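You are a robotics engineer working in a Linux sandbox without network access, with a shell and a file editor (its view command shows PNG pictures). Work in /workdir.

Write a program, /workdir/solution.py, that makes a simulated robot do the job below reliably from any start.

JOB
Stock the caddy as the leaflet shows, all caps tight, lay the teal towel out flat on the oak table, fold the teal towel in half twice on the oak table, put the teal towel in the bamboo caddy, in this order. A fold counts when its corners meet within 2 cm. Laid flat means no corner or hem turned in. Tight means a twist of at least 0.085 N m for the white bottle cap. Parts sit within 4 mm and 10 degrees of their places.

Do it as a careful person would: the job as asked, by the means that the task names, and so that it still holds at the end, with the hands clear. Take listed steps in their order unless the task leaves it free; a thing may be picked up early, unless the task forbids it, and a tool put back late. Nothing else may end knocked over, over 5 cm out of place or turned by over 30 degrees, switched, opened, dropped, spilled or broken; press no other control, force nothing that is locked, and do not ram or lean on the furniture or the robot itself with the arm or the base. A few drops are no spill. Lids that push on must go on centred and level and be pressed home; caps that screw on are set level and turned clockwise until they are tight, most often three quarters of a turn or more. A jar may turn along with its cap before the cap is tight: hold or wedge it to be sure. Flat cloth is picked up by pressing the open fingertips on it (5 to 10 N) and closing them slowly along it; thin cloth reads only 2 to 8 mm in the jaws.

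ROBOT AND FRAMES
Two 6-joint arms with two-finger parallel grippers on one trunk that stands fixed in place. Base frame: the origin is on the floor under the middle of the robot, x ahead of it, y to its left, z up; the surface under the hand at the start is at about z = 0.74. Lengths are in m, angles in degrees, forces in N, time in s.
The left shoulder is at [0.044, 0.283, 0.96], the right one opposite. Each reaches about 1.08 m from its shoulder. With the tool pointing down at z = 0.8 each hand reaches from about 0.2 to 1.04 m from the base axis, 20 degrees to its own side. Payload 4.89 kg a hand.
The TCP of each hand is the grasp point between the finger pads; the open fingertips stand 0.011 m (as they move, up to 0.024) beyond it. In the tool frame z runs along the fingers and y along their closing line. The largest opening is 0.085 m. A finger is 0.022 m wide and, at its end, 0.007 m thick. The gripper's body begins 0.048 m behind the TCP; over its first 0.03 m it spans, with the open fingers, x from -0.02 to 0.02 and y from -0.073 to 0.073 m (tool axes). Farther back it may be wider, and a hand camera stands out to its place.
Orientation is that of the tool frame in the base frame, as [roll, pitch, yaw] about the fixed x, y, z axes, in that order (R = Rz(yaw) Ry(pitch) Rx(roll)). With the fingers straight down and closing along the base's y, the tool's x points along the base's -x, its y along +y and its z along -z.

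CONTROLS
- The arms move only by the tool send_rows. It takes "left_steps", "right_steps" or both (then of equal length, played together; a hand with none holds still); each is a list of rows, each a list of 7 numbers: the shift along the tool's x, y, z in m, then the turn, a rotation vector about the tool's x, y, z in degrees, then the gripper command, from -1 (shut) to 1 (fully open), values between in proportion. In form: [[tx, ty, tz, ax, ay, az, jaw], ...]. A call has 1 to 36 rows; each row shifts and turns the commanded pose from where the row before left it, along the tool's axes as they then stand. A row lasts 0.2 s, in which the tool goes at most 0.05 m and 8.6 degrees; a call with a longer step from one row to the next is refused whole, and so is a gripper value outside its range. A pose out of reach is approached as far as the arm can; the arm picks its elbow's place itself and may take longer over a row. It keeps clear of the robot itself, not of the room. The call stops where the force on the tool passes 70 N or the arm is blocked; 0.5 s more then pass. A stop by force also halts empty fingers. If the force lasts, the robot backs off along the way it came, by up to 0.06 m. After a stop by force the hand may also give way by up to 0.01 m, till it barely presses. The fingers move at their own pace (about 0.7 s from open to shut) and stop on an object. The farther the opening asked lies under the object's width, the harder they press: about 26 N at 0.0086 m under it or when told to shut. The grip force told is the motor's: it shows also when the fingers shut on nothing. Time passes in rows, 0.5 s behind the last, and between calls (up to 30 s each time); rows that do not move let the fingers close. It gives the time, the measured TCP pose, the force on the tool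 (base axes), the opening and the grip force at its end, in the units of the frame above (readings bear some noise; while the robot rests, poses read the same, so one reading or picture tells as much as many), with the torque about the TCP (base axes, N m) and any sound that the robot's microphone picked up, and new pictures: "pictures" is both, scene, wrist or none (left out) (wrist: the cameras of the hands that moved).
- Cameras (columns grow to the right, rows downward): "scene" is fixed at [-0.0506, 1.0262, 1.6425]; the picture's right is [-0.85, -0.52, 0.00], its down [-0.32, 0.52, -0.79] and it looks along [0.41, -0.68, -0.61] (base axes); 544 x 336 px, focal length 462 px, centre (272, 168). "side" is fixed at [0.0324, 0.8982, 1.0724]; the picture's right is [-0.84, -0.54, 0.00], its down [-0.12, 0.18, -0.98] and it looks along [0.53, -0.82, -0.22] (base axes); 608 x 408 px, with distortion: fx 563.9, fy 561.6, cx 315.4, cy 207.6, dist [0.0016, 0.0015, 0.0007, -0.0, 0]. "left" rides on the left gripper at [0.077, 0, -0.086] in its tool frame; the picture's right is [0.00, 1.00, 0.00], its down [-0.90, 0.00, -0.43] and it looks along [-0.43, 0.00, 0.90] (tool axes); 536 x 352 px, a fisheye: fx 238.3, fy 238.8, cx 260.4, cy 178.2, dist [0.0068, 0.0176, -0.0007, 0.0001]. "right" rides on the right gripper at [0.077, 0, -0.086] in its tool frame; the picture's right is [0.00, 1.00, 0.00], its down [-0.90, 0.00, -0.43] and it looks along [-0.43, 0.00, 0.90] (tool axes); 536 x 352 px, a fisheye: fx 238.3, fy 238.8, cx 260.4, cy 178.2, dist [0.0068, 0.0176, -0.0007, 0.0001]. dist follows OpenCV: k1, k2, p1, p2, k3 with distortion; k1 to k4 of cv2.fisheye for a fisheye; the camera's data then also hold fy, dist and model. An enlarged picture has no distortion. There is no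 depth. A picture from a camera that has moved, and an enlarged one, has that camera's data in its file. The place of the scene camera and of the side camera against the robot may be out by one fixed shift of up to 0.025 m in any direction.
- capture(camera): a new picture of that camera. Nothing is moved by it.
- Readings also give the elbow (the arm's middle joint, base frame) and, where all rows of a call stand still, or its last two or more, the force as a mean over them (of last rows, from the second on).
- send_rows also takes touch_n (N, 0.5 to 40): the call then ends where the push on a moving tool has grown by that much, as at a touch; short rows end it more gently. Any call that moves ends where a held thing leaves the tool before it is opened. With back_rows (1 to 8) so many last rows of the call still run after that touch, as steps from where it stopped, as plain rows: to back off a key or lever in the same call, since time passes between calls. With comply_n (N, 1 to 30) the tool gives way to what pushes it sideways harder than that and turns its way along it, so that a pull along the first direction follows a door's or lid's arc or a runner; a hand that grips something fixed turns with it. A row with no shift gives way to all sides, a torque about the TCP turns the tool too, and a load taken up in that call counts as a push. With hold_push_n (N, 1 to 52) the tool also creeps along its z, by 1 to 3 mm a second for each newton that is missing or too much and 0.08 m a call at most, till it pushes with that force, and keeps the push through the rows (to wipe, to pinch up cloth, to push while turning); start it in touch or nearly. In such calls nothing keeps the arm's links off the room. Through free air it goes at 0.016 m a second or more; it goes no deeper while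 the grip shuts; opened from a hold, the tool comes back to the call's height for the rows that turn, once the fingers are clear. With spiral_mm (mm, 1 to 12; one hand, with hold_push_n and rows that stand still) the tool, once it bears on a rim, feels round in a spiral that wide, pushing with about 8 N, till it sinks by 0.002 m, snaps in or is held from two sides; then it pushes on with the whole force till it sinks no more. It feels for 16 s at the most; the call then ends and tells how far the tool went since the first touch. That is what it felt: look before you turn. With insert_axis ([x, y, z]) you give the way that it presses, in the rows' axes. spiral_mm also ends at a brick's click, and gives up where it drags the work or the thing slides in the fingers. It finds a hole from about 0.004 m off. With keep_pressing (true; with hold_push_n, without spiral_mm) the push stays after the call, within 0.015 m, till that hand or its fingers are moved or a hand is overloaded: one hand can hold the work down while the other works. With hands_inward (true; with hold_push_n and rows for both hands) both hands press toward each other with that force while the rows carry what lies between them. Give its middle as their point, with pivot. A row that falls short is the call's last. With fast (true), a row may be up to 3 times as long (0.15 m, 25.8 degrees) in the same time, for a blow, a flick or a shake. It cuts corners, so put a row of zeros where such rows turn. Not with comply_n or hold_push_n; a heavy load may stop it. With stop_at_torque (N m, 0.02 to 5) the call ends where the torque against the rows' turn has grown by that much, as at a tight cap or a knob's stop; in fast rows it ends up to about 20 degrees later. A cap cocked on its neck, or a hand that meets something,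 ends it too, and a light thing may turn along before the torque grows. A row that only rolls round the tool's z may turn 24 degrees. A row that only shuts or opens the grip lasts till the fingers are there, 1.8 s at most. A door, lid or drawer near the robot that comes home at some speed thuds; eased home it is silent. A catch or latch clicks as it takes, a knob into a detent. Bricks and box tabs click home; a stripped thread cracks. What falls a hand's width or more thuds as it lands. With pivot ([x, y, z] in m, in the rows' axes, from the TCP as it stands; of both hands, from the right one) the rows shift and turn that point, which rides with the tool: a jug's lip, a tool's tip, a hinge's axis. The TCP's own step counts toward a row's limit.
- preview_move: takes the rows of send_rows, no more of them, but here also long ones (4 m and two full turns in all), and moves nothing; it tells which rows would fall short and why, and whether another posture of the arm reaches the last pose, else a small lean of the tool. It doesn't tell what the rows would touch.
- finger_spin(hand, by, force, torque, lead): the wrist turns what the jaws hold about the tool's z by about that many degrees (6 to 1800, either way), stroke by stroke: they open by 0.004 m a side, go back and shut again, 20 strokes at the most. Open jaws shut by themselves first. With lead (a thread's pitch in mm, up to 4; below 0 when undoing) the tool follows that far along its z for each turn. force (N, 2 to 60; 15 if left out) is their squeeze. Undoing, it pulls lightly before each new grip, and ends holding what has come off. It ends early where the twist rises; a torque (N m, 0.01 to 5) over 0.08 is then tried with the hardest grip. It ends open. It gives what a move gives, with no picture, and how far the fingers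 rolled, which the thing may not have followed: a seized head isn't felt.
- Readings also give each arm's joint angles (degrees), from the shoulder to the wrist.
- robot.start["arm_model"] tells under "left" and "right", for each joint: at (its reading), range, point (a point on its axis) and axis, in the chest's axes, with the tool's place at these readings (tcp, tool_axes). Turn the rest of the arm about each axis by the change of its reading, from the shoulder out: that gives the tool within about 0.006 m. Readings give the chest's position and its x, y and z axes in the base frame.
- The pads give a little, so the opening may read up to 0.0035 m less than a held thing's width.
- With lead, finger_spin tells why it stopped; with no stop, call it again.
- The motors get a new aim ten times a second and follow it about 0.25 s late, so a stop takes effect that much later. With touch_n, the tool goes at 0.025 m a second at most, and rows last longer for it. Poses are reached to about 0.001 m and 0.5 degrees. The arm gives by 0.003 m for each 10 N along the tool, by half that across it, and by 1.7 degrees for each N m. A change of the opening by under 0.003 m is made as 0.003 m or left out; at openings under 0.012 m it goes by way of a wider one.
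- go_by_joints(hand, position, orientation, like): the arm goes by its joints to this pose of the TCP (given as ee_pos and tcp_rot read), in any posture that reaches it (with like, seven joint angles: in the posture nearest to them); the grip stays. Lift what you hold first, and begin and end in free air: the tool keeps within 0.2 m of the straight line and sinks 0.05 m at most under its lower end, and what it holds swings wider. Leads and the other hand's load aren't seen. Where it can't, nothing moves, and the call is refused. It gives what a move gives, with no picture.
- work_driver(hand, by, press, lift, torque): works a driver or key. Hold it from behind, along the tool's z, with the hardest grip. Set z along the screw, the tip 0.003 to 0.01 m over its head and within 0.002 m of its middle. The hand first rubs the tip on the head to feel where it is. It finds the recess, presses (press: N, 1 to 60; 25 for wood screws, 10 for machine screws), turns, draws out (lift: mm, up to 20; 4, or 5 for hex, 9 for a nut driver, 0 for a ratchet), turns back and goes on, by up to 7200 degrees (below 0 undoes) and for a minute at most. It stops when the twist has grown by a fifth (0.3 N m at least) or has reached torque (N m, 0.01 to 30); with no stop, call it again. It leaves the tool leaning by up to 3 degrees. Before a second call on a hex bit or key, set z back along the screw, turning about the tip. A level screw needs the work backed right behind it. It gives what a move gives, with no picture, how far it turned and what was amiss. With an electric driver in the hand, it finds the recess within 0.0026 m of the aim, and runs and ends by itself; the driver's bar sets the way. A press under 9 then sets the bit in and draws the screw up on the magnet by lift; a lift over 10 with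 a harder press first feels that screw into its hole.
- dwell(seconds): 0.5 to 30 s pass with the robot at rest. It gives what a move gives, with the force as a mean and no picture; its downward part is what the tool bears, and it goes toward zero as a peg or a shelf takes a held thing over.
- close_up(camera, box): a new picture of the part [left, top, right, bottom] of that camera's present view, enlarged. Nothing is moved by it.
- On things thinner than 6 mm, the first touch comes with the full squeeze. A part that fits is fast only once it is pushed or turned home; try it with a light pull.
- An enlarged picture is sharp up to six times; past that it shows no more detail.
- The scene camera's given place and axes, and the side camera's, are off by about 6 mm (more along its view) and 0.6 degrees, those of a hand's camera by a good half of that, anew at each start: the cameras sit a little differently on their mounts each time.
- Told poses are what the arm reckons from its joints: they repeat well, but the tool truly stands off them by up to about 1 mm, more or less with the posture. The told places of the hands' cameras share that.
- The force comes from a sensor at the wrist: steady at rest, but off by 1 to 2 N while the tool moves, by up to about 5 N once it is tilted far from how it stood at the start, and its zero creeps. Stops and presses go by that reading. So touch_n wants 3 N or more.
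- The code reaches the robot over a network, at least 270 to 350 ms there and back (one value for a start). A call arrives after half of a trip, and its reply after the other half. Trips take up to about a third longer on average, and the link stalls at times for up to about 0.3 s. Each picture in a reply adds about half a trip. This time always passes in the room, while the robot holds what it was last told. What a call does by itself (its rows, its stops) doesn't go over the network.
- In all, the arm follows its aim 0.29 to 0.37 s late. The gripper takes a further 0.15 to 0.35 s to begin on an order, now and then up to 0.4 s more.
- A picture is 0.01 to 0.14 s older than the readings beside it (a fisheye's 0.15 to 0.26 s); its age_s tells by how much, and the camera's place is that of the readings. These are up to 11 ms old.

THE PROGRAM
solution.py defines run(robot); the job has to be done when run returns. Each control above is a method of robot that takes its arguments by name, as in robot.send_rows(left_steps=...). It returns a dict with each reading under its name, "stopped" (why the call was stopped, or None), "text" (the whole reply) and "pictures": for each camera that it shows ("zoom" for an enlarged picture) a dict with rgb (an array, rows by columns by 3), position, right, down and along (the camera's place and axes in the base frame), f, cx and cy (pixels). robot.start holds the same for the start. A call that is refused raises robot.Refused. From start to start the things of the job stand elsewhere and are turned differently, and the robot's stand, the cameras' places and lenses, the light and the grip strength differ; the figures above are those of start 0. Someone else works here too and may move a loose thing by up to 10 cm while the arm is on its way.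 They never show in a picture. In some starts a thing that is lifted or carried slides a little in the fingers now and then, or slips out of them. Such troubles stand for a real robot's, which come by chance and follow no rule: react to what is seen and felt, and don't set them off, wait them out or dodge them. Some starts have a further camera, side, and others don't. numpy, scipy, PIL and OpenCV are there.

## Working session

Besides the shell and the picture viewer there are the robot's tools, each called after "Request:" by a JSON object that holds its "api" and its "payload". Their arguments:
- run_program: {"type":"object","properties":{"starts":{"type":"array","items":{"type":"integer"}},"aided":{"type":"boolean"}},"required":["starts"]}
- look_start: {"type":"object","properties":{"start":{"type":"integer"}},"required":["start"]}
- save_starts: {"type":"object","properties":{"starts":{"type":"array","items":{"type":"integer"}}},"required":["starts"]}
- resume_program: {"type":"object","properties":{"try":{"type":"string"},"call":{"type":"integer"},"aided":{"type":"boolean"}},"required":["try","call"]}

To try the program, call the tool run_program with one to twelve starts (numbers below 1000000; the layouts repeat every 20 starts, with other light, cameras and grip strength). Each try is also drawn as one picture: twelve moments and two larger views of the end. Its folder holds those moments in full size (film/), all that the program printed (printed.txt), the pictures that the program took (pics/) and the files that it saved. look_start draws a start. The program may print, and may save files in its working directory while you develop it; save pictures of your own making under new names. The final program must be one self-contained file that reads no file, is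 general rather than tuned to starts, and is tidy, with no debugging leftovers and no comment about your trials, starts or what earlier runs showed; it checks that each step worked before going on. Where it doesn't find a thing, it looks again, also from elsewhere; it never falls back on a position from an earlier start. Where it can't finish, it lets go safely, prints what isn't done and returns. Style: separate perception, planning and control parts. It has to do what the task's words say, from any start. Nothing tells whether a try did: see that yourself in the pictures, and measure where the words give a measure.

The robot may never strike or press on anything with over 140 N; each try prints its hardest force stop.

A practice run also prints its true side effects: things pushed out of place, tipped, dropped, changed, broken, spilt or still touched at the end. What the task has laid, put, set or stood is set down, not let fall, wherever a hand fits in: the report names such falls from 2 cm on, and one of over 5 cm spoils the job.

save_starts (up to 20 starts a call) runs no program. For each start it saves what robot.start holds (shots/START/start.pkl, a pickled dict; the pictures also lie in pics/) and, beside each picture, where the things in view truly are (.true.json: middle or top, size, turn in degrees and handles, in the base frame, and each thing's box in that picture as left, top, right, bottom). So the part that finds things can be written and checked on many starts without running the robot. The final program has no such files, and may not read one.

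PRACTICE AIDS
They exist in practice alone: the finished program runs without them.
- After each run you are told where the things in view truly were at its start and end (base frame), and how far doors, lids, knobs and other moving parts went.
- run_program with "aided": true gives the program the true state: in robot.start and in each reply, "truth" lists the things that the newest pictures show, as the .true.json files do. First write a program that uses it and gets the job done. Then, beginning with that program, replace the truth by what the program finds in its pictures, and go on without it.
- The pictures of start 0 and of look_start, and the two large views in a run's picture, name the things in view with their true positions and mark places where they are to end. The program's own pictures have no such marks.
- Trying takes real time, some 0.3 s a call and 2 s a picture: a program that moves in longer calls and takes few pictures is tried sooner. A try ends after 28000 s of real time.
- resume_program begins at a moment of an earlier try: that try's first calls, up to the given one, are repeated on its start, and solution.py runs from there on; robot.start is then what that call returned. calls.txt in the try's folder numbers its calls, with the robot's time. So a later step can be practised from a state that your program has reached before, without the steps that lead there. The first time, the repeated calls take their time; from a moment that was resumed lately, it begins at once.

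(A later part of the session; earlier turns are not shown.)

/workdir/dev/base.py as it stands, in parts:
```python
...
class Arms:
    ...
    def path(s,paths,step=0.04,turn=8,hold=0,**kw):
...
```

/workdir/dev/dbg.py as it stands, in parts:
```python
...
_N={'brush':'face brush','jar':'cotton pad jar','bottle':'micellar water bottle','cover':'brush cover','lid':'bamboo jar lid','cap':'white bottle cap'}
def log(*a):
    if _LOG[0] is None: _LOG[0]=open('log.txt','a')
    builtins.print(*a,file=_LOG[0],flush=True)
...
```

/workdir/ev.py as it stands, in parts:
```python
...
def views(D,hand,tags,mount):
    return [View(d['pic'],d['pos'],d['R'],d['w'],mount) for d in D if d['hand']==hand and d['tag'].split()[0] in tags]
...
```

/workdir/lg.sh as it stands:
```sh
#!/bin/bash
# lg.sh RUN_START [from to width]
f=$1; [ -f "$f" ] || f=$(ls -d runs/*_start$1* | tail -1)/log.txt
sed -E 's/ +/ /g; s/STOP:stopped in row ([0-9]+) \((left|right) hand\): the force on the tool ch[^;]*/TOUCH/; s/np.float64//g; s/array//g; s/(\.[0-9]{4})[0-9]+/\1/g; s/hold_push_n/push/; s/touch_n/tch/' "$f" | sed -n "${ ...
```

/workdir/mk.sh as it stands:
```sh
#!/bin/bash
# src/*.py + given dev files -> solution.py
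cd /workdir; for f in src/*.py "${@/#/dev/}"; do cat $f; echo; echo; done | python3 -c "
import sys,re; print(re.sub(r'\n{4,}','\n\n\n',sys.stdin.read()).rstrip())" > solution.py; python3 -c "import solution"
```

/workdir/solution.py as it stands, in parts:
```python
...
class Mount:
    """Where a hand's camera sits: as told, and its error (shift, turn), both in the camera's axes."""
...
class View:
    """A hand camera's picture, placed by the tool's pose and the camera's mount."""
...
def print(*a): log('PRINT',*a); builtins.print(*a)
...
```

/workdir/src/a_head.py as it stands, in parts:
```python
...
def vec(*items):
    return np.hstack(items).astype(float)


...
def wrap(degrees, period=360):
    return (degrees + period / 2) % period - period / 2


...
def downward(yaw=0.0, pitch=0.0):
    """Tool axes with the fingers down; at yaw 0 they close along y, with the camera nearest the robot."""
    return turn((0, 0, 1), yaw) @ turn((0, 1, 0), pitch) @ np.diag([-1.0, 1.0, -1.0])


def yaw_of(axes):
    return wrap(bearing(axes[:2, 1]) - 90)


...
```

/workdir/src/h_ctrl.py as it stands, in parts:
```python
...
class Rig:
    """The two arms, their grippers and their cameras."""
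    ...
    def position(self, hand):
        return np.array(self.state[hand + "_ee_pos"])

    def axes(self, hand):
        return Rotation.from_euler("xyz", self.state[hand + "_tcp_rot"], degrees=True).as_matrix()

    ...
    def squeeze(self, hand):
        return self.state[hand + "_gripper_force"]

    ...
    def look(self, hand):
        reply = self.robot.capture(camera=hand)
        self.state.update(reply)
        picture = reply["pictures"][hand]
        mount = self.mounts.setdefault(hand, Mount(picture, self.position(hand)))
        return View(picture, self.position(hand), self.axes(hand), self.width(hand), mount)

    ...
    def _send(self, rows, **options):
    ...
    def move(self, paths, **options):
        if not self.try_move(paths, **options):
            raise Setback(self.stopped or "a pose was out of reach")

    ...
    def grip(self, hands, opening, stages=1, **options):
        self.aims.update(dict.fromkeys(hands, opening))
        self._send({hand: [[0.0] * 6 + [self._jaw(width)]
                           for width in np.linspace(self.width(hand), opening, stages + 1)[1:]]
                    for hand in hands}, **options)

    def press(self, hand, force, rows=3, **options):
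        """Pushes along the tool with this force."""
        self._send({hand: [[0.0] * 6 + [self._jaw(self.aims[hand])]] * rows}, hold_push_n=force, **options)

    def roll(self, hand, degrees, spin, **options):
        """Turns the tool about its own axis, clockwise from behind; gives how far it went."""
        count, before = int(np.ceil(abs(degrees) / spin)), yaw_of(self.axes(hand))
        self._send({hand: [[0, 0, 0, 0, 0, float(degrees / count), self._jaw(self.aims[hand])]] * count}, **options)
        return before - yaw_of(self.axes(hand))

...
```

```bash
cd /workdir; for s in 30 35; do ./lg.sh $s | sed -n '/== screw_on/,/== recover/p' | sed -n '/INCADDY/,$p' | head -24 | cut -c1-130; done
```

```text
 INCADDY bottle [0.6822 0.1913 0.75 ] err [ 0.2 -0.7] like 0.8303
126 t230 l [0.6827 0.1913 0.9023] y0 F[1.1, 0.7, -0.3] T0.0 w0.0248 g22.7 
127 t232 l [0.6821 0.191 0.8729] y0 F[0.4, 0.7, -0.1] T0.01 w0.0248 g23.2 tch=4 
128 t234 l [0.6827 0.1911 0.8714] y0 F[-1.2, 1.4, 10.0] T0.01 w0.0248 g23.1 push=8 
129 t239 l [0.6825 0.1905 0.8666] y-115 F[-3.9, -0.3, 16.1] T0.02 w0.0244 g23.0 push=16 stop_at_torque=0.07 
130 t241 l [0.6827 0.1906 0.8667] y-115 F[0.2, 0.0, 0.0] T-0.01 w0.0389 g0.0 
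131 t248 l [0.6818 0.1913 0.8596] y110 F[0.3, 0.4, -0.4] T-0.01 w0.0389 g0.1 
132 t249 l [0.6823 0.1901 0.8675] y110 F[0.2, 0.1, -0.7] T-0.01 w0.0389 g0.0 
133 t251 l [0.6825 0.1903 0.8675] y110 F[0.4, 0.1, -0.8] T-0.01 w0.0248 g23.4 
134 t255 l [0.6832 0.1904 0.8597] y27 F[0.6, 0.1, 0.5] T-0.01 w0.0244 g22.9 push=16 stop_at_torque=0.07 STOP:stopped in row 12 (le
135 t257 l [0.6836 0.1903 0.8597] y19 F[-0.8, -0.6, 2.2] T0.01 w0.0244 g22.6 push=16 stop_at_torque=0.07 STOP:stopped in row 3 (le
136 t258 l [0.6838 0.1908 0.8597] y12 F[-1.1, -0.7, 1.7] T-0.03 w0.0244 g22.9 push=16 stop_at_torque=0.07 STOP:stopped in row 3 (l
137 t260 l [0.6839 0.1912 0.8598] y7 F[-0.2, 0.0, 1.3] T0.0 w0.0244 g23.4 push=16 stop_at_torque=0.07 STOP:stopped in row 3 (left 
138 t261 l [0.6842 0.1917 0.8598] y0 F[-0.8, -0.6, 1.9] T-0.01 w0.0244 g23.0 push=16 stop_at_torque=0.07 STOP:stopped in row 3 (le
139 t262 l [0.6843 0.1922 0.8598] y-3 F[0.2, 0.1, 0.9] T-0.01 w0.0244 g22.8 push=16 stop_at_torque=0.07 STOP:stopped in row 3 (lef
140 t264 l [0.6841 0.1923 0.8597] y-8 F[-0.3, 0.2, 0.7] T-0.03 w0.0244 g22.7 push=16 stop_at_torque=0.07 STOP:stopped in row 3 (le
141 t265 l [0.6843 0.1922 0.8597] y-12 F[0.2, -0.2, 1.8] T-0.02 w0.0244 g22.6 push=16 stop_at_torque=0.07 STOP:stopped in row 3 (l
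142 t266 l [0.6843 0.1922 0.8597] y-17 F[-0.9, -0.3, 1.1] T-0.01 w0.0244 g23.0 push=16 stop_at_torque=0.07 STOP:stopped in row 3 (
143 t268 l [0.6846 0.1922 0.8597] y-22 F[-0.1, 0.0, 1.5] T-0.02 w0.0244 g23.0 push=16 stop_at_torque=0.07 STOP:stopped in row 3 (l
144 t269 l [0.6845 0.1921 0.8596] y-27 F[-0.8, 0.5, 1.3] T-0.02 w0.0244 g22.9 push=16 stop_at_torque=0.07 STOP:stopped in row 3 (l
145 t271 l [0.6848 0.1919 0.8598] y-30 F[0.3, 0.4, 1.8] T-0.02 w0.0244 g22.7 push=16 stop_at_torque=0.07 STOP:stopped in row 3 (le
146 t272 l [0.6847 0.1917 0.8597] y-34 F[-0.5, 0.0, 1.3] T-0.01 w0.0244 g22.8 push=16 stop_at_torque=0.07 STOP:stopped in row 3 (l
147 t273 l [0.6851 0.192 0.8599] y-38 F[-0.9, -0.6, 0.0] T-0.01 w0.0244 g22.9 push=16 stop_at_torque=0.07 STOP:stopped in row 3 (l
148 t275 l [0.6849 0.1916 0.8599] y-40 F[-0.7, 0.2, 1.2] T-0.02 w0.0244 g22.7 push=16 stop_at_torque=0.07 STOP:stopped in row 3 (l
 INCADDY bottle [0.5315 0.2406 0.75 ] err [-0.5 -0.4] like 0.8363
126 t220 l [0.5333 0.2409 0.9023] y-0 F[0.2, -0.4, 0.3] T-0.01 w0.0248 g24.0 
127 t222 l [0.5319 0.2408 0.8737] y-0 F[0.6, 0.2, 0.5] T0.02 w0.0248 g23.6 tch=4 
128 t224 l [0.5328 0.2407 0.8718] y-0 F[-0.5, 0.8, 9.5] T0.01 w0.0248 g24.2 push=8 
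129 t230 l [0.5324 0.2403 0.8681] y-115 F[-3.5, -0.7, 16.3] T0.03 w0.0244 g23.8 push=16 stop_at_torque=0.07 
130 t232 l [0.5326 0.2403 0.8682] y-115 F[-0.1, -0.3, -0.3] T0.0 w0.0397 g0.3 
131 t239 l [0.5321 0.2408 0.8623] y110 F[0.4, 0.1, 0.6] T0.01 w0.0397 g0.0 
132 t240 l [0.5322 0.2402 0.869 ] y110 F[0.2, 0.3, -0.8] T-0.03 w0.0397 g0.1 
133 t242 l [0.5322 0.2404 0.8691] y110 F[0.6, 0.5, -0.7] T-0.02 w0.0244 g23.3 
134 t251 l [0.5338 0.2401 0.865 ] y-115 F[-0.2, 1.3, 13.8] T0.01 w0.0248 g24.0 push=16 stop_at_torque=0.07 
135 t253 l [0.5339 0.24 0.8651] y-115 F[-0.3, -0.3, -0.1] T-0.01 w0.0397 g0.0 
136 t260 l [0.5329 0.2402 0.8594] y110 F[0.2, 0.0, -0.3] T0.01 w0.0397 g0.1 
137 t261 l [0.5327 0.2401 0.8659] y110 F[-0.1, -0.3, -0.5] T-0.03 w0.0397 g0.1 
138 t263 l [0.5327 0.24 0.8659] y110 F[0.3, -0.5, -0.3] T-0.02 w0.0248 g23.0 
139 t273 l [0.5342 0.2401 0.8604] y-82 F[-0.6, 0.6, 0.8] T-0.03 w0.0244 g23.9 push=16 stop_at_torque=0.07 STOP:stopped in row 26 (
140 t274 l [0.5344 0.2401 0.8602] y-87 F[-0.7, -0.5, 1.0] T-0.01 w0.0244 g24.2 push=16 stop_at_torque=0.07 STOP:stopped in row 3 (
141 t275 l [0.5345 0.2403 0.8599] y-92 F[-1.3, -1.0, 0.3] T-0.01 w0.0244 g24.0 push=16 stop_at_torque=0.07 STOP:stopped in row 3 (
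142 t277 l [0.5348 0.2409 0.8598] y-98 F[-2.1, -1.0, 1.2] T-0.04 w0.0244 g23.6 push=16 stop_at_torque=0.07 STOP:stopped in row 3 (
143 t278 l [0.5349 0.2417 0.8598] y-102 F[-1.3, -0.7, 1.1] T-0.03 w0.0244 g23.1 push=16 stop_at_torque=0.07 STOP:stopped in row 3 
144 t280 l [0.5349 0.2419 0.8598] y-102 F[0.3, -0.1, 0.1] T-0.01 w0.0393 g0.1 
145 t286 l [0.5349 0.2418 0.8601] y110 F[-0.1, -0.1, -0.1] T-0.01 w0.0393 g0.0 
146 t288 l [0.535 0.2418 0.8602] y110 F[-0.1, -0.3, 0.0] T0.0 w0.0244 g23.5 
147 t290 l [0.5349 0.2422 0.8596] y105 F[-0.4, -0.4, 0.1] T0.0 w0.0244 g23.6 push=16 stop_at_torque=0.07 STOP:stopped in row 3 (le
148 t291 l [0.5347 0.242 0.8596] y100 F[-0.7, -0.3, 0.8] T-0.03 w0.0244 g24.2 push=16 stop_at_torque=0.07 STOP:stopped in row 3 (l
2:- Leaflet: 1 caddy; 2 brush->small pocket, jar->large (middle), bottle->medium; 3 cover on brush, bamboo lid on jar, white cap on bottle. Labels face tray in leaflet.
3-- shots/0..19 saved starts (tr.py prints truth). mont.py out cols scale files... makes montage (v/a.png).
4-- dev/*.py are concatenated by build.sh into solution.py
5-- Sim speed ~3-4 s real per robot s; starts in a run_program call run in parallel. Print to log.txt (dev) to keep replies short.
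--
```

```bash
cd /workdir; cat > dev/exp.py <<'EOF'
def run(robot):
    rig=Rig(robot); h='left'
    def tr():
        rig.look(h); log('   T',[(_TRUTH[_N[k]]['yaw'],_TRUTH[_N[k]]['foot_top_z']) for k in('bottle','cap')])
    tr(); z0=rig.position(h)[2]
    def regrip(yaw):
        p=rig.position(h); rig.grip([h],0.039)
        rig.move({h:[(p+vec(0,0,0.006),downward(yaw)),(p+vec(0,0,0.001),None)]},settle=1); rig.grip([h],0)
    for i in range(6):
        rig.roll(h,yaw_of(rig.axes(h))+115,8,hold_push_n=6,stop_at_torque=0.06); st=rig.stopped; tr()
        regrip(110)
        if st: break
    g=rig.squeeze(h); rig.press(h,0.55*g,rows=4)
    for i in range(10):
        rig._send({h:[[0,0,0,0,0,3,-1]]*2+[[0]*6+[-1]]*3},hold_push_n=min(0.55*g,18)); tr()
    log(rig.state['text'])
EOF
./mk.sh exp.py dbg.py; sed -n 126,130p runs/026_start35/calls.txt | cut -c1-200; sed -n 149,153p runs/026_start34/calls.txt | cut -c1-200
```

```text
126 220.0 s send_rows
127 222.2 s send_rows
128 223.7 s send_rows
129 229.7 s send_rows
130 231.7 s send_rows
149 244.9 s send_rows
150 247.1 s send_rows
151 248.7 s send_rows
152 253.9 s send_rows
153 255.9 s send_rows
```

Request:
{"api": "resume_program", "payload": {"try": "026_start35", "call": 128, "aided": true}}

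```text
start 35: the program ran to its end; ended at 306 s after 37 calls; force stops 0; side effects: spa cap is still touched; picture: runs/027_start35/film.png
truly, at the start (base frame, m): micellar water bottle middle [0.344, 0.355, 0.791], turned 87.0 degrees; cotton pad jar middle [0.586, 0.43, 0.773], turned 80.0 degrees; face brush middle [0.656, 0.234, 0.787], turned 137.0 degrees; white bottle cap middle [0.465, 0.397, 0.749], turned 44.0 degrees; bamboo jar lid middle [0.653, 0.322, 0.747], turned 17.0 degrees; brush cover middle [0.582, 0.327, 0.753], turned -1.0 degrees; teal towel middle [0.551, -0.411, 0.761], its own corners [[0.591, -0.33, 0.743], [0.6, -0.451, 0.743], [0.568, -0.542, 0.792], [0.451, -0.325, 0.743]], 36% lying open; oak table top [0.588, 0.03, 0.74], turned -90.0 degrees; bamboo caddy top [0.388, 0.175, 0.75], turned -90.0 degrees; bamboo caddy middle [0.428, 0.175, 0.756], turned -90.0 degrees; leaflet middle [0.811, 0.18, 0.873], turned -92.0 degrees; purple colour pan middle [0.473, 0.545, 0.745], turned -90.0 degrees; dust cover middle [0.553, 0.545, 0.745], turned -90.0 degrees; orange colour pan middle [0.393, 0.545, 0.745], turned -90.0 degrees; hair claw middle [0.468, -0.63, 0.792], turned -20.0 degrees
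truly, at the end (base frame, m): micellar water bottle middle [0.535, 0.241, 0.801], turned -84.0 degrees; cotton pad jar middle [0.533, 0.175, 0.783], turned 170.0 degrees; face brush middle [0.534, 0.105, 0.797], turned 136.0 degrees; white bottle cap middle [0.535, 0.241, 0.849], turned 156.0 degrees; bamboo jar lid middle [0.533, 0.175, 0.815], turned -74.0 degrees; brush cover middle [0.534, 0.105, 0.839], turned -23.0 degrees; teal towel middle [0.551, -0.411, 0.761], its own corners [[0.591, -0.33, 0.743], [0.6, -0.451, 0.743], [0.568, -0.542, 0.792], [0.451, -0.325, 0.743]], 36% lying open; oak table top [0.588, 0.03, 0.74], turned -90.0 degrees; bamboo caddy top [0.388, 0.175, 0.75], turned -90.0 degrees; bamboo caddy middle [0.428, 0.175, 0.756], turned -90.0 degrees; leaflet middle [0.811, 0.18, 0.873], turned -92.0 degrees; dust cover middle [0.553, 0.545, 0.745], turned -90.0 degrees; purple colour pan middle [0.473, 0.545, 0.745], turned -90.0 degrees; hair claw middle [0.468, -0.63, 0.792], turned -20.0 degrees; cream pot middle [0.358, -0.64, 0.785], turned -90.0 degrees; orange colour pan middle [0.393, 0.545, 0.745], turned -90.0 degrees
```

```bash
cd /workdir; ./lg.sh 35 | grep -v look | cut -c1-140
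```

```text
 T [(-3.0, [0.75, 0.852]), (44.0, [0.845, 0.863])]
2 t230 l [0.5321 0.2407 0.871 ] y-115 F[-0.7, 0.7, 4.5] T0.01 w0.0248 g24.4 push=6 stop_at_torque=0.06 
 T [(-9.0, [0.75, 0.852]), (-71.0, [0.844, 0.862])]
4 t232 l [0.532 0.2408 0.871 ] y-115 F[0.1, -0.2, -0.1] T0.0 w0.0389 g0.0 
5 t240 l [0.5319 0.2405 0.8699] y110 F[-0.2, -0.2, 0.5] T0.0 w0.0389 g0.1 
6 t241 l [0.532 0.2406 0.8699] y110 F[0.5, 0.3, 0.5] T0.01 w0.0248 g24.0 
7 t248 l [0.5334 0.2407 0.8678] y-115 F[2.0, -0.4, 5.4] T0.01 w0.0248 g23.8 push=6 stop_at_torque=0.06 
 T [(-17.0, [0.75, 0.852]), (65.0, [0.842, 0.86])]
9 t251 l [0.5333 0.2407 0.8678] y-115 F[-0.1, -0.2, -0.3] T-0.02 w0.0397 g0.0 
10 t258 l [0.532 0.2407 0.8657] y110 F[-0.1, 0.1, 0.5] T-0.01 w0.0397 g0.0 
11 t260 l [0.5319 0.2407 0.8657] y110 F[0.4, 0.1, 0.4] T0.0 w0.0248 g24.6 
12 t269 l [0.5329 0.2402 0.8641] y-100 F[-0.1, -0.3, 0.1] T-0.01 w0.0248 g24.0 push=6 stop_at_torque=0.06 STOP:stopped in row 28 (left hand)
 T [(-34.0, [0.75, 0.852]), (-144.0, [0.84, 0.859])]
14 t271 l [0.533 0.2403 0.8641] y-100 F[-0.4, 0.1, 0.0] T-0.01 w0.0389 g0.0 
15 t278 l [0.5331 0.2401 0.8643] y110 F[0.1, 0.2, -0.5] T0.0 w0.0389 g0.2 
16 t279 l [0.5332 0.2401 0.8643] y110 F[0.2, 0.2, -0.3] T-0.01 w0.0244 g23.4 
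17 t281 l [0.5334 0.2403 0.8642] y110 F[-1.3, -0.7, 12.0] T0.0 w0.0244 g24.0 push=12.8700 
18 t283 l [0.5336 0.2403 0.8641] y104 F[-2.6, 0.5, 15.2] T0.02 w0.0244 g23.5 push=12.8700 
 T [(-35.0, [0.75, 0.852]), (-150.0, [0.84, 0.858])]
20 t285 l [0.5336 0.2405 0.8641] y98 F[-0.9, -0.8, 11.8] T0.01 w0.0244 g23.4 push=12.8700 
 T [(-40.0, [0.75, 0.852]), (-156.0, [0.84, 0.858])]
22 t288 l [0.5338 0.24 0.8641] y92 F[-0.2, 0.1, 13.7] T0.01 w0.0244 g24.1 push=12.8700 
 T [(-45.0, [0.75, 0.852]), (-162.0, [0.84, 0.858])]
24 t290 l [0.5336 0.2402 0.8641] y86 F[0.9, 0.3, 11.7] T0.03 w0.0244 g23.8 push=12.8700 
 T [(-49.0, [0.75, 0.852]), (-168.0, [0.84, 0.858])]
26 t293 l [0.5337 0.2402 0.8641] y80 F[-0.8, -1.2, 14.3] T0.04 w0.0244 g23.5 push=12.8700 
 T [(-55.0, [0.75, 0.852]), (-174.0, [0.84, 0.858])]
28 t295 l [0.5337 0.2401 0.864 ] y74 F[0.8, 0.0, 13.6] T0.03 w0.0244 g23.5 push=12.8700 
 T [(-61.0, [0.75, 0.852]), (-180.0, [0.84, 0.858])]
30 t298 l [0.5338 0.2405 0.864 ] y68 F[-0.3, -1.2, 14.4] T0.02 w0.0244 g24.1 push=12.8700 
 T [(-67.0, [0.75, 0.852]), (174.0, [0.84, 0.858])]
32 t300 l [0.5334 0.2405 0.864 ] y62 F[0.8, 0.3, 11.6] T0.01 w0.0244 g23.5 push=12.8700 
 T [(-73.0, [0.75, 0.852]), (168.0, [0.84, 0.858])]
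34 t303 l [0.5338 0.2404 0.864 ] y56 F[0.4, 0.7, 13.5] T0.02 w0.0244 g23.6 push=12.8700 
 T [(-78.0, [0.75, 0.852]), (162.0, [0.84, 0.858])]
36 t305 l [0.5337 0.2404 0.864 ] y50 F[-0.8, -1.3, 11.9] T0.01 w0.0244 g23.8 push=12.8700 
 T [(-84.0, [0.75, 0.852]), (156.0, [0.84, 0.858])]
taken
real 363 s
END micellar water bottle [0.535, 0.241, 0.801] 0 [0.75, 0.852]
END cotton pad jar [0.533, 0.175, 0.783] 0 [0.75, 0.816]
END face brush [0.534, 0.105, 0.797] 0 [0.75, 0.844]
END white bottle cap [0.535, 0.241, 0.849] 0 [0.84, 0.858]
END bamboo jar lid [0.533, 0.175, 0.815] 0 [0.808, 0.822]
END brush cover [0.534, 0.105, 0.839] 0 [0.825, 0.852]
```

```bash
cd /workdir; ls runs | tr '\n' ' '; ./lg.sh runs/012_start0/log.txt | tail -40 | cut -c1-190
```

```text
002_start0 003_start0 004_start0 004_start14 004_start4 005_start14 006_start0 006_start1 006_start10 006_start14 006_start2 006_start4 007_start14 008_start14 009_start14 010_start0 011_start0 012_start0 013_start14 014_start14 015_start14 016_start14 017_start14 018_start14 019_start14 020_start14 021_start14 022_start14 023_start14 024_start20 024_start21 024_start22 024_start23 024_start24 024_start25 024_start26 024_start27 024_start28 024_start29 025_start30 025_start32 025_start34 025_start37 025_start38 025_start39 026_start30 026_start31 026_start32 026_start33 026_start34 026_start35 026_start36 026_start37 027_start35  [164/32] left [0.5346 0.24 0.8684] [179.8, -0.1, 78.1] F[-2.0, 0.6, 10.1] w0.0248 g25.9 
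[0.0, 0.11, 0.04] [5.5, 13.4, 0.0, 118.8, 132.4, 90.1, -96.4]
 cap [0.535, 0.24, 0.851] 0 100.0 [0.842, 0.86] []
 bottle [0.535, 0.24, 0.801] 0 49.0 [0.75, 0.852] []
 [167/38] left [0.5345 0.24 0.8685] [179.8, -0.1, 78.0] F[0.3, 0.0, 0.1] w0.0359 g0.0 
 [169/41] left [0.5345 0.24 0.8643] [179.7, 0.4, -162.2] F[1.0, 0.6, 0.2] w0.0359 g0.1 
 [170/42] left [0.5344 0.24 0.8695] [179.7, 0.3, -162.3] F[0.8, 0.2, 0.0] w0.0359 g0.0 
 [171/45] left [0.5345 0.2399 0.8697] [-179.9, 0.5, -161.9] F[0.7, 0.1, 0.4] w0.0248 g26.1 
 [173/48] left [0.5347 0.2403 0.8695] [-179.8, 0.5, -162.0] F[-1.9, -0.9, 14.6] w0.0248 g26.0 
[-0.03, 0.11, 0.01]
 [175/54] left [0.5348 0.2403 0.869 ] [179.9, 0.5, 158.0] F[-1.6, 0.1, 14.4] w0.0248 g25.5 
[-0.18, 0.13, 0.03] [5.4, 13.3, 0.0, 119.0, 132.8, 90.0, -16.6]
 cap [0.535, 0.24, 0.851] 0 60.0 [0.842, 0.86] []
 bottle [0.535, 0.24, 0.801] 0 48.0 [0.75, 0.852] []
 [177/62] left [0.5348 0.24 0.8685] [179.8, 0.2, 118.2] F[-1.4, -0.4, 12.3] w0.0248 g26.0 
[0.08, 0.23, 0.03] [5.4, 13.4, 0.0, 118.8, 132.5, 89.9, -56.4]
 cap [0.535, 0.24, 0.851] 0 20.0 [0.842, 0.86] []
 bottle [0.535, 0.24, 0.801] 0 48.0 [0.75, 0.852] []
 [180/70] left [0.5346 0.24 0.8681] [179.6, -0.2, 77.9] F[-1.5, -0.9, 13.9] w0.0248 g25.7 
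[-0.02, 0.19, 0.03] [5.5, 13.4, 0.0, 118.9, 132.7, 90.1, -96.6]
 cap [0.535, 0.24, 0.85] 0 -21.0 [0.841, 0.859] []
 bottle [0.535, 0.24, 0.801] 0 48.0 [0.75, 0.852] []
 [182/75] left [0.5346 0.24 0.8682] [179.7, -0.2, 77.9] F[0.8, 0.1, -0.5] w0.0359 g0.2 
 [184/77] left [0.5345 0.2401 0.8627] [-179.9, 0.3, -161.9] F[1.4, 0.0, 0.2] w0.0359 g0.0 
 [185/78] left [0.5343 0.2403 0.8696] [-179.8, 0.3, -162.0] F[0.3, 0.1, 0.2] w0.0359 g0.1 
 [187/80] left [0.5343 0.2404 0.8698] [-179.8, 0.3, -162.0] F[0.5, 0.1, 0.2] w0.0248 g25.8 
 [188/84] left [0.5347 0.2403 0.8696] [-179.9, 0.4, -162.0] F[-3.6, 0.7, 17.8] w0.0244 g25.9 
[0.08, 0.16, -0.01]
 [190/90] left [0.5346 0.2404 0.8692] [179.8, 0.6, 158.1] F[-2.8, 0.0, 16.5] w0.0244 g26.1 
[-0.15, 0.11, 0.02] [5.4, 13.2, 0.0, 119.1, 132.9, 90.0, -16.5]
 cap [0.535, 0.24, 0.85] 0 -60.0 [0.841, 0.859] []
 bottle [0.535, 0.24, 0.801] 0 48.0 [0.75, 0.852] []
 [192/98] left [0.5348 0.24 0.8688] [179.7, 0.2, 118.1] F[-2.7, 1.3, 17.0] w0.0244 g25.6 
[-0.28, 0.16, 0.03] [5.4, 13.4, 0.0, 118.9, 132.6, 90.0, -56.5]
 cap [0.535, 0.24, 0.85] 0 -100.0 [0.841, 0.859] []
 bottle [0.535, 0.24, 0.801] 0 47.0 [0.75, 0.852] []
 [195/106] left [0.5347 0.2399 0.8683] [179.8, -0.1, 78.2] F[-1.7, 2.8, 16.5] w0.0244 g25.1 
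[-0.07, 0.16, 0.13] [5.5, 13.5, 0.0, 118.8, 132.5, 90.1, -96.4]
 cap [0.535, 0.24, 0.849] 0 -139.0 [0.84, 0.858] []
 bottle [0.535, 0.24, 0.801] 0 47.0 [0.75, 0.852] []
```

```bash
cd /workdir; cat > dev/exp.py <<'EOF'
def run(robot):
    rig=Rig(robot); h='left'
    def tr():
        rig.look(h); b,c=[_TRUTH[_N[k]] for k in('bottle','cap')]; log('   T',b['yaw'],c['yaw'],'rel',wrap(c['yaw']-b['yaw']),b['centre'],b['tilt'])
    tr(); p=vec(rig.position(h)[:2],0.8665)
    def regrip(yaw):
        rig.grip([h],0.039)
        rig.move({h:[(p+vec(0,0,0.006),downward(yaw)),(p,None)]},settle=1); rig.grip([h],0)
    for push in (13,16,20):
        for th in (0.07,0.085,0.10,0.12,0.15):
            regrip(20); rig.press(h,push,rows=2)
            rig.roll(h,24,2,hold_push_n=push,stop_at_torque=th); st=rig.stopped; tr()
            if not st: break
EOF
./mk.sh exp.py dbg.py; tail -3 runs/027_start35/calls.txt
```

```text
163 303.0 s capture
164 305.2 s send_rows
165 305.5 s capture
```

Request:
{"api": "resume_program", "payload": {"try": "027_start35", "call": 165, "aided": true}}

```text
start 35: the program ran to its end; ended at 437 s after 88 calls; force stops 0; side effects: spa cap is still touched; picture: runs/028_start35/film.png
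truly, at the start (base frame, m): micellar water bottle middle [0.344, 0.355, 0.791], turned 87.0 degrees; cotton pad jar middle [0.586, 0.43, 0.773], turned 80.0 degrees; face brush middle [0.656, 0.234, 0.787], turned 137.0 degrees; white bottle cap middle [0.465, 0.397, 0.749], turned 44.0 degrees; bamboo jar lid middle [0.653, 0.322, 0.747], turned 17.0 degrees; brush cover middle [0.582, 0.327, 0.753], turned -1.0 degrees; teal towel middle [0.551, -0.411, 0.761], its own corners [[0.591, -0.33, 0.743], [0.6, -0.451, 0.743], [0.568, -0.542, 0.792], [0.451, -0.325, 0.743]], 36% lying open; oak table top [0.588, 0.03, 0.74], turned -90.0 degrees; bamboo caddy top [0.388, 0.175, 0.75], turned -90.0 degrees; bamboo caddy middle [0.428, 0.175, 0.756], turned -90.0 degrees; leaflet middle [0.811, 0.18, 0.873], turned -92.0 degrees; purple colour pan middle [0.473, 0.545, 0.745], turned -90.0 degrees; dust cover middle [0.553, 0.545, 0.745], turned -90.0 degrees; orange colour pan middle [0.393, 0.545, 0.745], turned -90.0 degrees; hair claw middle [0.468, -0.63, 0.792], turned -20.0 degrees
truly, at the end (base frame, m): micellar water bottle middle [0.535, 0.241, 0.801], turned -113.0 degrees; cotton pad jar middle [0.533, 0.175, 0.783], turned 170.0 degrees; face brush middle [0.534, 0.105, 0.797], turned 136.0 degrees; white bottle cap middle [0.535, 0.241, 0.849], turned 120.0 degrees; bamboo jar lid middle [0.533, 0.175, 0.815], turned -74.0 degrees; brush cover middle [0.534, 0.105, 0.839], turned -23.0 degrees; teal towel middle [0.551, -0.411, 0.761], its own corners [[0.591, -0.33, 0.743], [0.6, -0.451, 0.743], [0.568, -0.542, 0.792], [0.451, -0.325, 0.743]], 36% lying open; oak table top [0.588, 0.03, 0.74], turned -90.0 degrees; bamboo caddy top [0.388,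 0.175, 0.75], turned -90.0 degrees; bamboo caddy middle [0.428, 0.175, 0.756], turned -90.0 degrees; leaflet middle [0.811, 0.18, 0.873], turned -92.0 degrees; dust cover middle [0.553, 0.545, 0.745], turned -90.0 degrees; purple colour pan middle [0.473, 0.545, 0.745], turned -90.0 degrees; hair claw middle [0.468, -0.63, 0.792], turned -20.0 degrees; cream pot middle [0.358, -0.64, 0.785], turned -90.0 degrees; orange colour pan middle [0.393, 0.545, 0.745], turned -90.0 degrees
```

```bash
cd /workdir; ./lg.sh 35 | grep -E " T [-0-9]|stop_at" | cut -c1-140
```

```text
 T -84.0 156.0 rel -120.0 [0.535, 0.241, 0.801] 0
7 t316 l [0.5335 0.24 0.8637] y15 F[0.0, 0.3, 0.7] T-0.01 w0.0244 g24.5 push=13 stop_at_torque=0.07 STOP:stopped in row 4 (left hand): the t
 T -83.0 157.0 rel -120.0 [0.535, 0.241, 0.801] 0
13 t325 l [0.5346 0.2412 0.8648] y14 F[-0.6, -0.3, 0.8] T0.0 w0.0244 g24.1 push=13 stop_at_torque=0.085 STOP:stopped in row 4 (left hand): t
 T -83.0 156.0 rel -121.0 [0.535, 0.241, 0.801] 0
19 t333 l [0.5342 0.2403 0.8649] y14 F[-0.6, 0.4, 1.4] T0.0 w0.0244 g23.4 push=13 stop_at_torque=0.1 STOP:stopped in row 4 (left hand): the 
 T -84.0 155.0 rel -121.0 [0.535, 0.241, 0.801] 0
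25 t343 l [0.5343 0.2406 0.8644] y11 F[-0.5, 0.1, 1.6] T-0.02 w0.0244 g23.6 push=13 stop_at_torque=0.12 STOP:stopped in row 5 (left hand): t
 T -85.0 153.0 rel -122.0 [0.535, 0.241, 0.801] 0
31 t354 l [0.5346 0.2406 0.8638] y-3 F[-1.4, 1.3, 11.6] T0.07 w0.0244 g23.7 push=13 stop_at_torque=0.15 
 T -99.0 139.0 rel -122.0 [0.535, 0.241, 0.801] 0
38 t364 l [0.534 0.2399 0.8643] y19 F[0.3, -0.1, 0.4] T-0.01 w0.0248 g24.0 push=16 stop_at_torque=0.07 STOP:stopped in row 3 (left hand): th
 T -98.0 139.0 rel -123.0 [0.535, 0.24, 0.801] 0
44 t372 l [0.5343 0.2408 0.8645] y16 F[0.0, 0.2, 0.5] T-0.01 w0.0248 g23.7 push=16 stop_at_torque=0.085 STOP:stopped in row 3 (left hand): t
 T -100.0 138.0 rel -122.0 [0.535, 0.241, 0.801] 0
50 t380 l [0.5339 0.2403 0.8636] y18 F[-0.4, -0.1, -0.3] T-0.02 w0.0248 g24.2 push=16 stop_at_torque=0.1 STOP:stopped in row 3 (left hand): 
 T -100.0 137.0 rel -123.0 [0.535, 0.241, 0.801] 0
56 t392 l [0.5346 0.2412 0.8618] y-3 F[-2.0, 3.0, 16.8] T0.1 w0.0248 g24.0 push=16 stop_at_torque=0.12 
 T -114.0 119.0 rel -127.0 [0.535, 0.241, 0.801] 0
63 t402 l [0.5344 0.2406 0.8634] y18 F[-0.1, -0.4, 0.3] T-0.01 w0.0244 g24.4 push=20 stop_at_torque=0.07 STOP:stopped in row 3 (left hand): 
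 T -112.0 122.0 rel -126.0 [0.535, 0.241, 0.801] 0
69 t411 l [0.5344 0.2407 0.8642] y17 F[-0.3, -0.5, 1.1] T-0.02 w0.0244 g23.6 push=20 stop_at_torque=0.085 STOP:stopped in row 4 (left hand):
 T -110.0 124.0 rel -126.0 [0.535, 0.241, 0.801] 0
75 t419 l [0.5343 0.2402 0.8653] y16 F[0.1, -0.1, 1.8] T-0.03 w0.0244 g24.0 push=20 stop_at_torque=0.1 STOP:stopped in row 4 (left hand): th
 T -110.0 123.0 rel -127.0 [0.535, 0.24, 0.801] 0
81 t427 l [0.535 0.2403 0.8643] y15 F[-1.1, 0.0, 2.0] T-0.02 w0.0244 g23.7 push=20 stop_at_torque=0.12 STOP:stopped in row 4 (left hand): th
 T -111.0 123.0 rel -126.0 [0.535, 0.24, 0.801] 0
87 t436 l [0.5347 0.2408 0.864 ] y13 F[-0.2, 0.1, 2.2] T-0.02 w0.0244 g23.2 push=20 stop_at_torque=0.15 STOP:stopped in row 5 (left hand): t
 T -113.0 120.0 rel -127.0 [0.535, 0.241, 0.801] 0
```

```bash
cd /workdir; cat mont.py; cat > vw.py <<'EOF'
import sys,pickle,importlib,numpy as np,cv2
sys.path.insert(0,'/workdir')
import solution as S
def load(run):
    import glob
    f=sorted(glob.glob(f'/workdir/runs/*{run}/views.pkl'))[-1]; out={}
    for n,hand,pic,tp,tr,op,lever,err,truth in pickle.load(open(f,'rb')):
        m=S.Mount(pic,tp); m.lever=lever; m.error=err; v=S.View(pic,tp,tr,op,m); v.truth=truth; v.hand=hand; v.n=n; out[n]=v
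    return out
def sheet(ims,cols,name='v/a.png',scale=1):
    h=max(i.shape[0] for i in ims); w=max(i.shape[1] for i in ims); rows=-(-len(ims)//cols)
    o=np.zeros((rows*h,cols*w,3),np.uint8)
    for k,i in enumerate(ims): o[k//cols*h:k//cols*h+i.shape[0],k%cols*w:k%cols*w+i.shape[1]]=i
    if scale!=1: o=cv2.resize(o,None,fx=scale,fy=scale,interpolation=cv2.INTER_AREA if scale<1 else cv2.INTER_CUBIC)
    cv2.imwrite(name,o[...,::-1])
if __name__=='__main__':
    V=load(sys.argv[1]); ns=[int(a) for a in sys.argv[2:]]
    if not ns: print([(n,v.hand[0],v.tool_pos.round(2).tolist()) for n,v in V.items()])
    else: sheet([V[n].picture['rgb'] for n in ns],2)
EOF
./lg.sh 33 | sed -n '/== push_on lid/,$p' | grep look | head -5; python3 -c "
from vw import *
A=load('026_start33'); B=load('026_start31'); print(list(B))
ns=[n for n,v in A.items() if abs(v.tool_pos[1]-0.51)<0.01 and v.tool_pos[2]<0.95][:2]
sheet([A[n].picture['rgb'] for n in ns]+[B[n].picture['rgb'] for n in list(B) if B[n].hand=='left'][2:4],2)"
```

```text
import cv2, numpy as np, sys
def mont(files, cols, out, scale=1.0, labels=None):
    ims=[cv2.imread(f) if isinstance(f,str) else f for f in files]
    ims=[cv2.resize(i,None,fx=scale,fy=scale,interpolation=cv2.INTER_AREA if scale<1 else cv2.INTER_CUBIC) if i is not None else np.zeros((10,10,3),np.uint8) for i in ims]
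    h=max(i.shape[0] for i in ims); w=max(i.shape[1] for i in ims)
    rows=(len(ims)+cols-1)//cols
    M=np.zeros((rows*h,cols*w,3),np.uint8)
    for k,i in enumerate(ims):
        r,c=divmod(k,cols); M[r*h:r*h+i.shape[0],c*w:c*w+i.shape[1]]=i
        if labels: cv2.putText(M,str(labels[k]),(c*w+4,r*h+16),0,0.5,(0,255,255),1)
    cv2.imwrite(out,M)
if __name__=='__main__':
    out=sys.argv[1]; cols=int(sys.argv[2]); sc=float(sys.argv[3]); f=sys.argv[4:]
    mont(f,cols,out,sc,[x.split('/')[-1][:-4] for x in f])
93 look left
95 look left
99 look left
101 look left
104 look left
[2, 3, 5, 6, 8, 9, 11, 12, 14, 16, 18, 20, 22, 24, 26]
```

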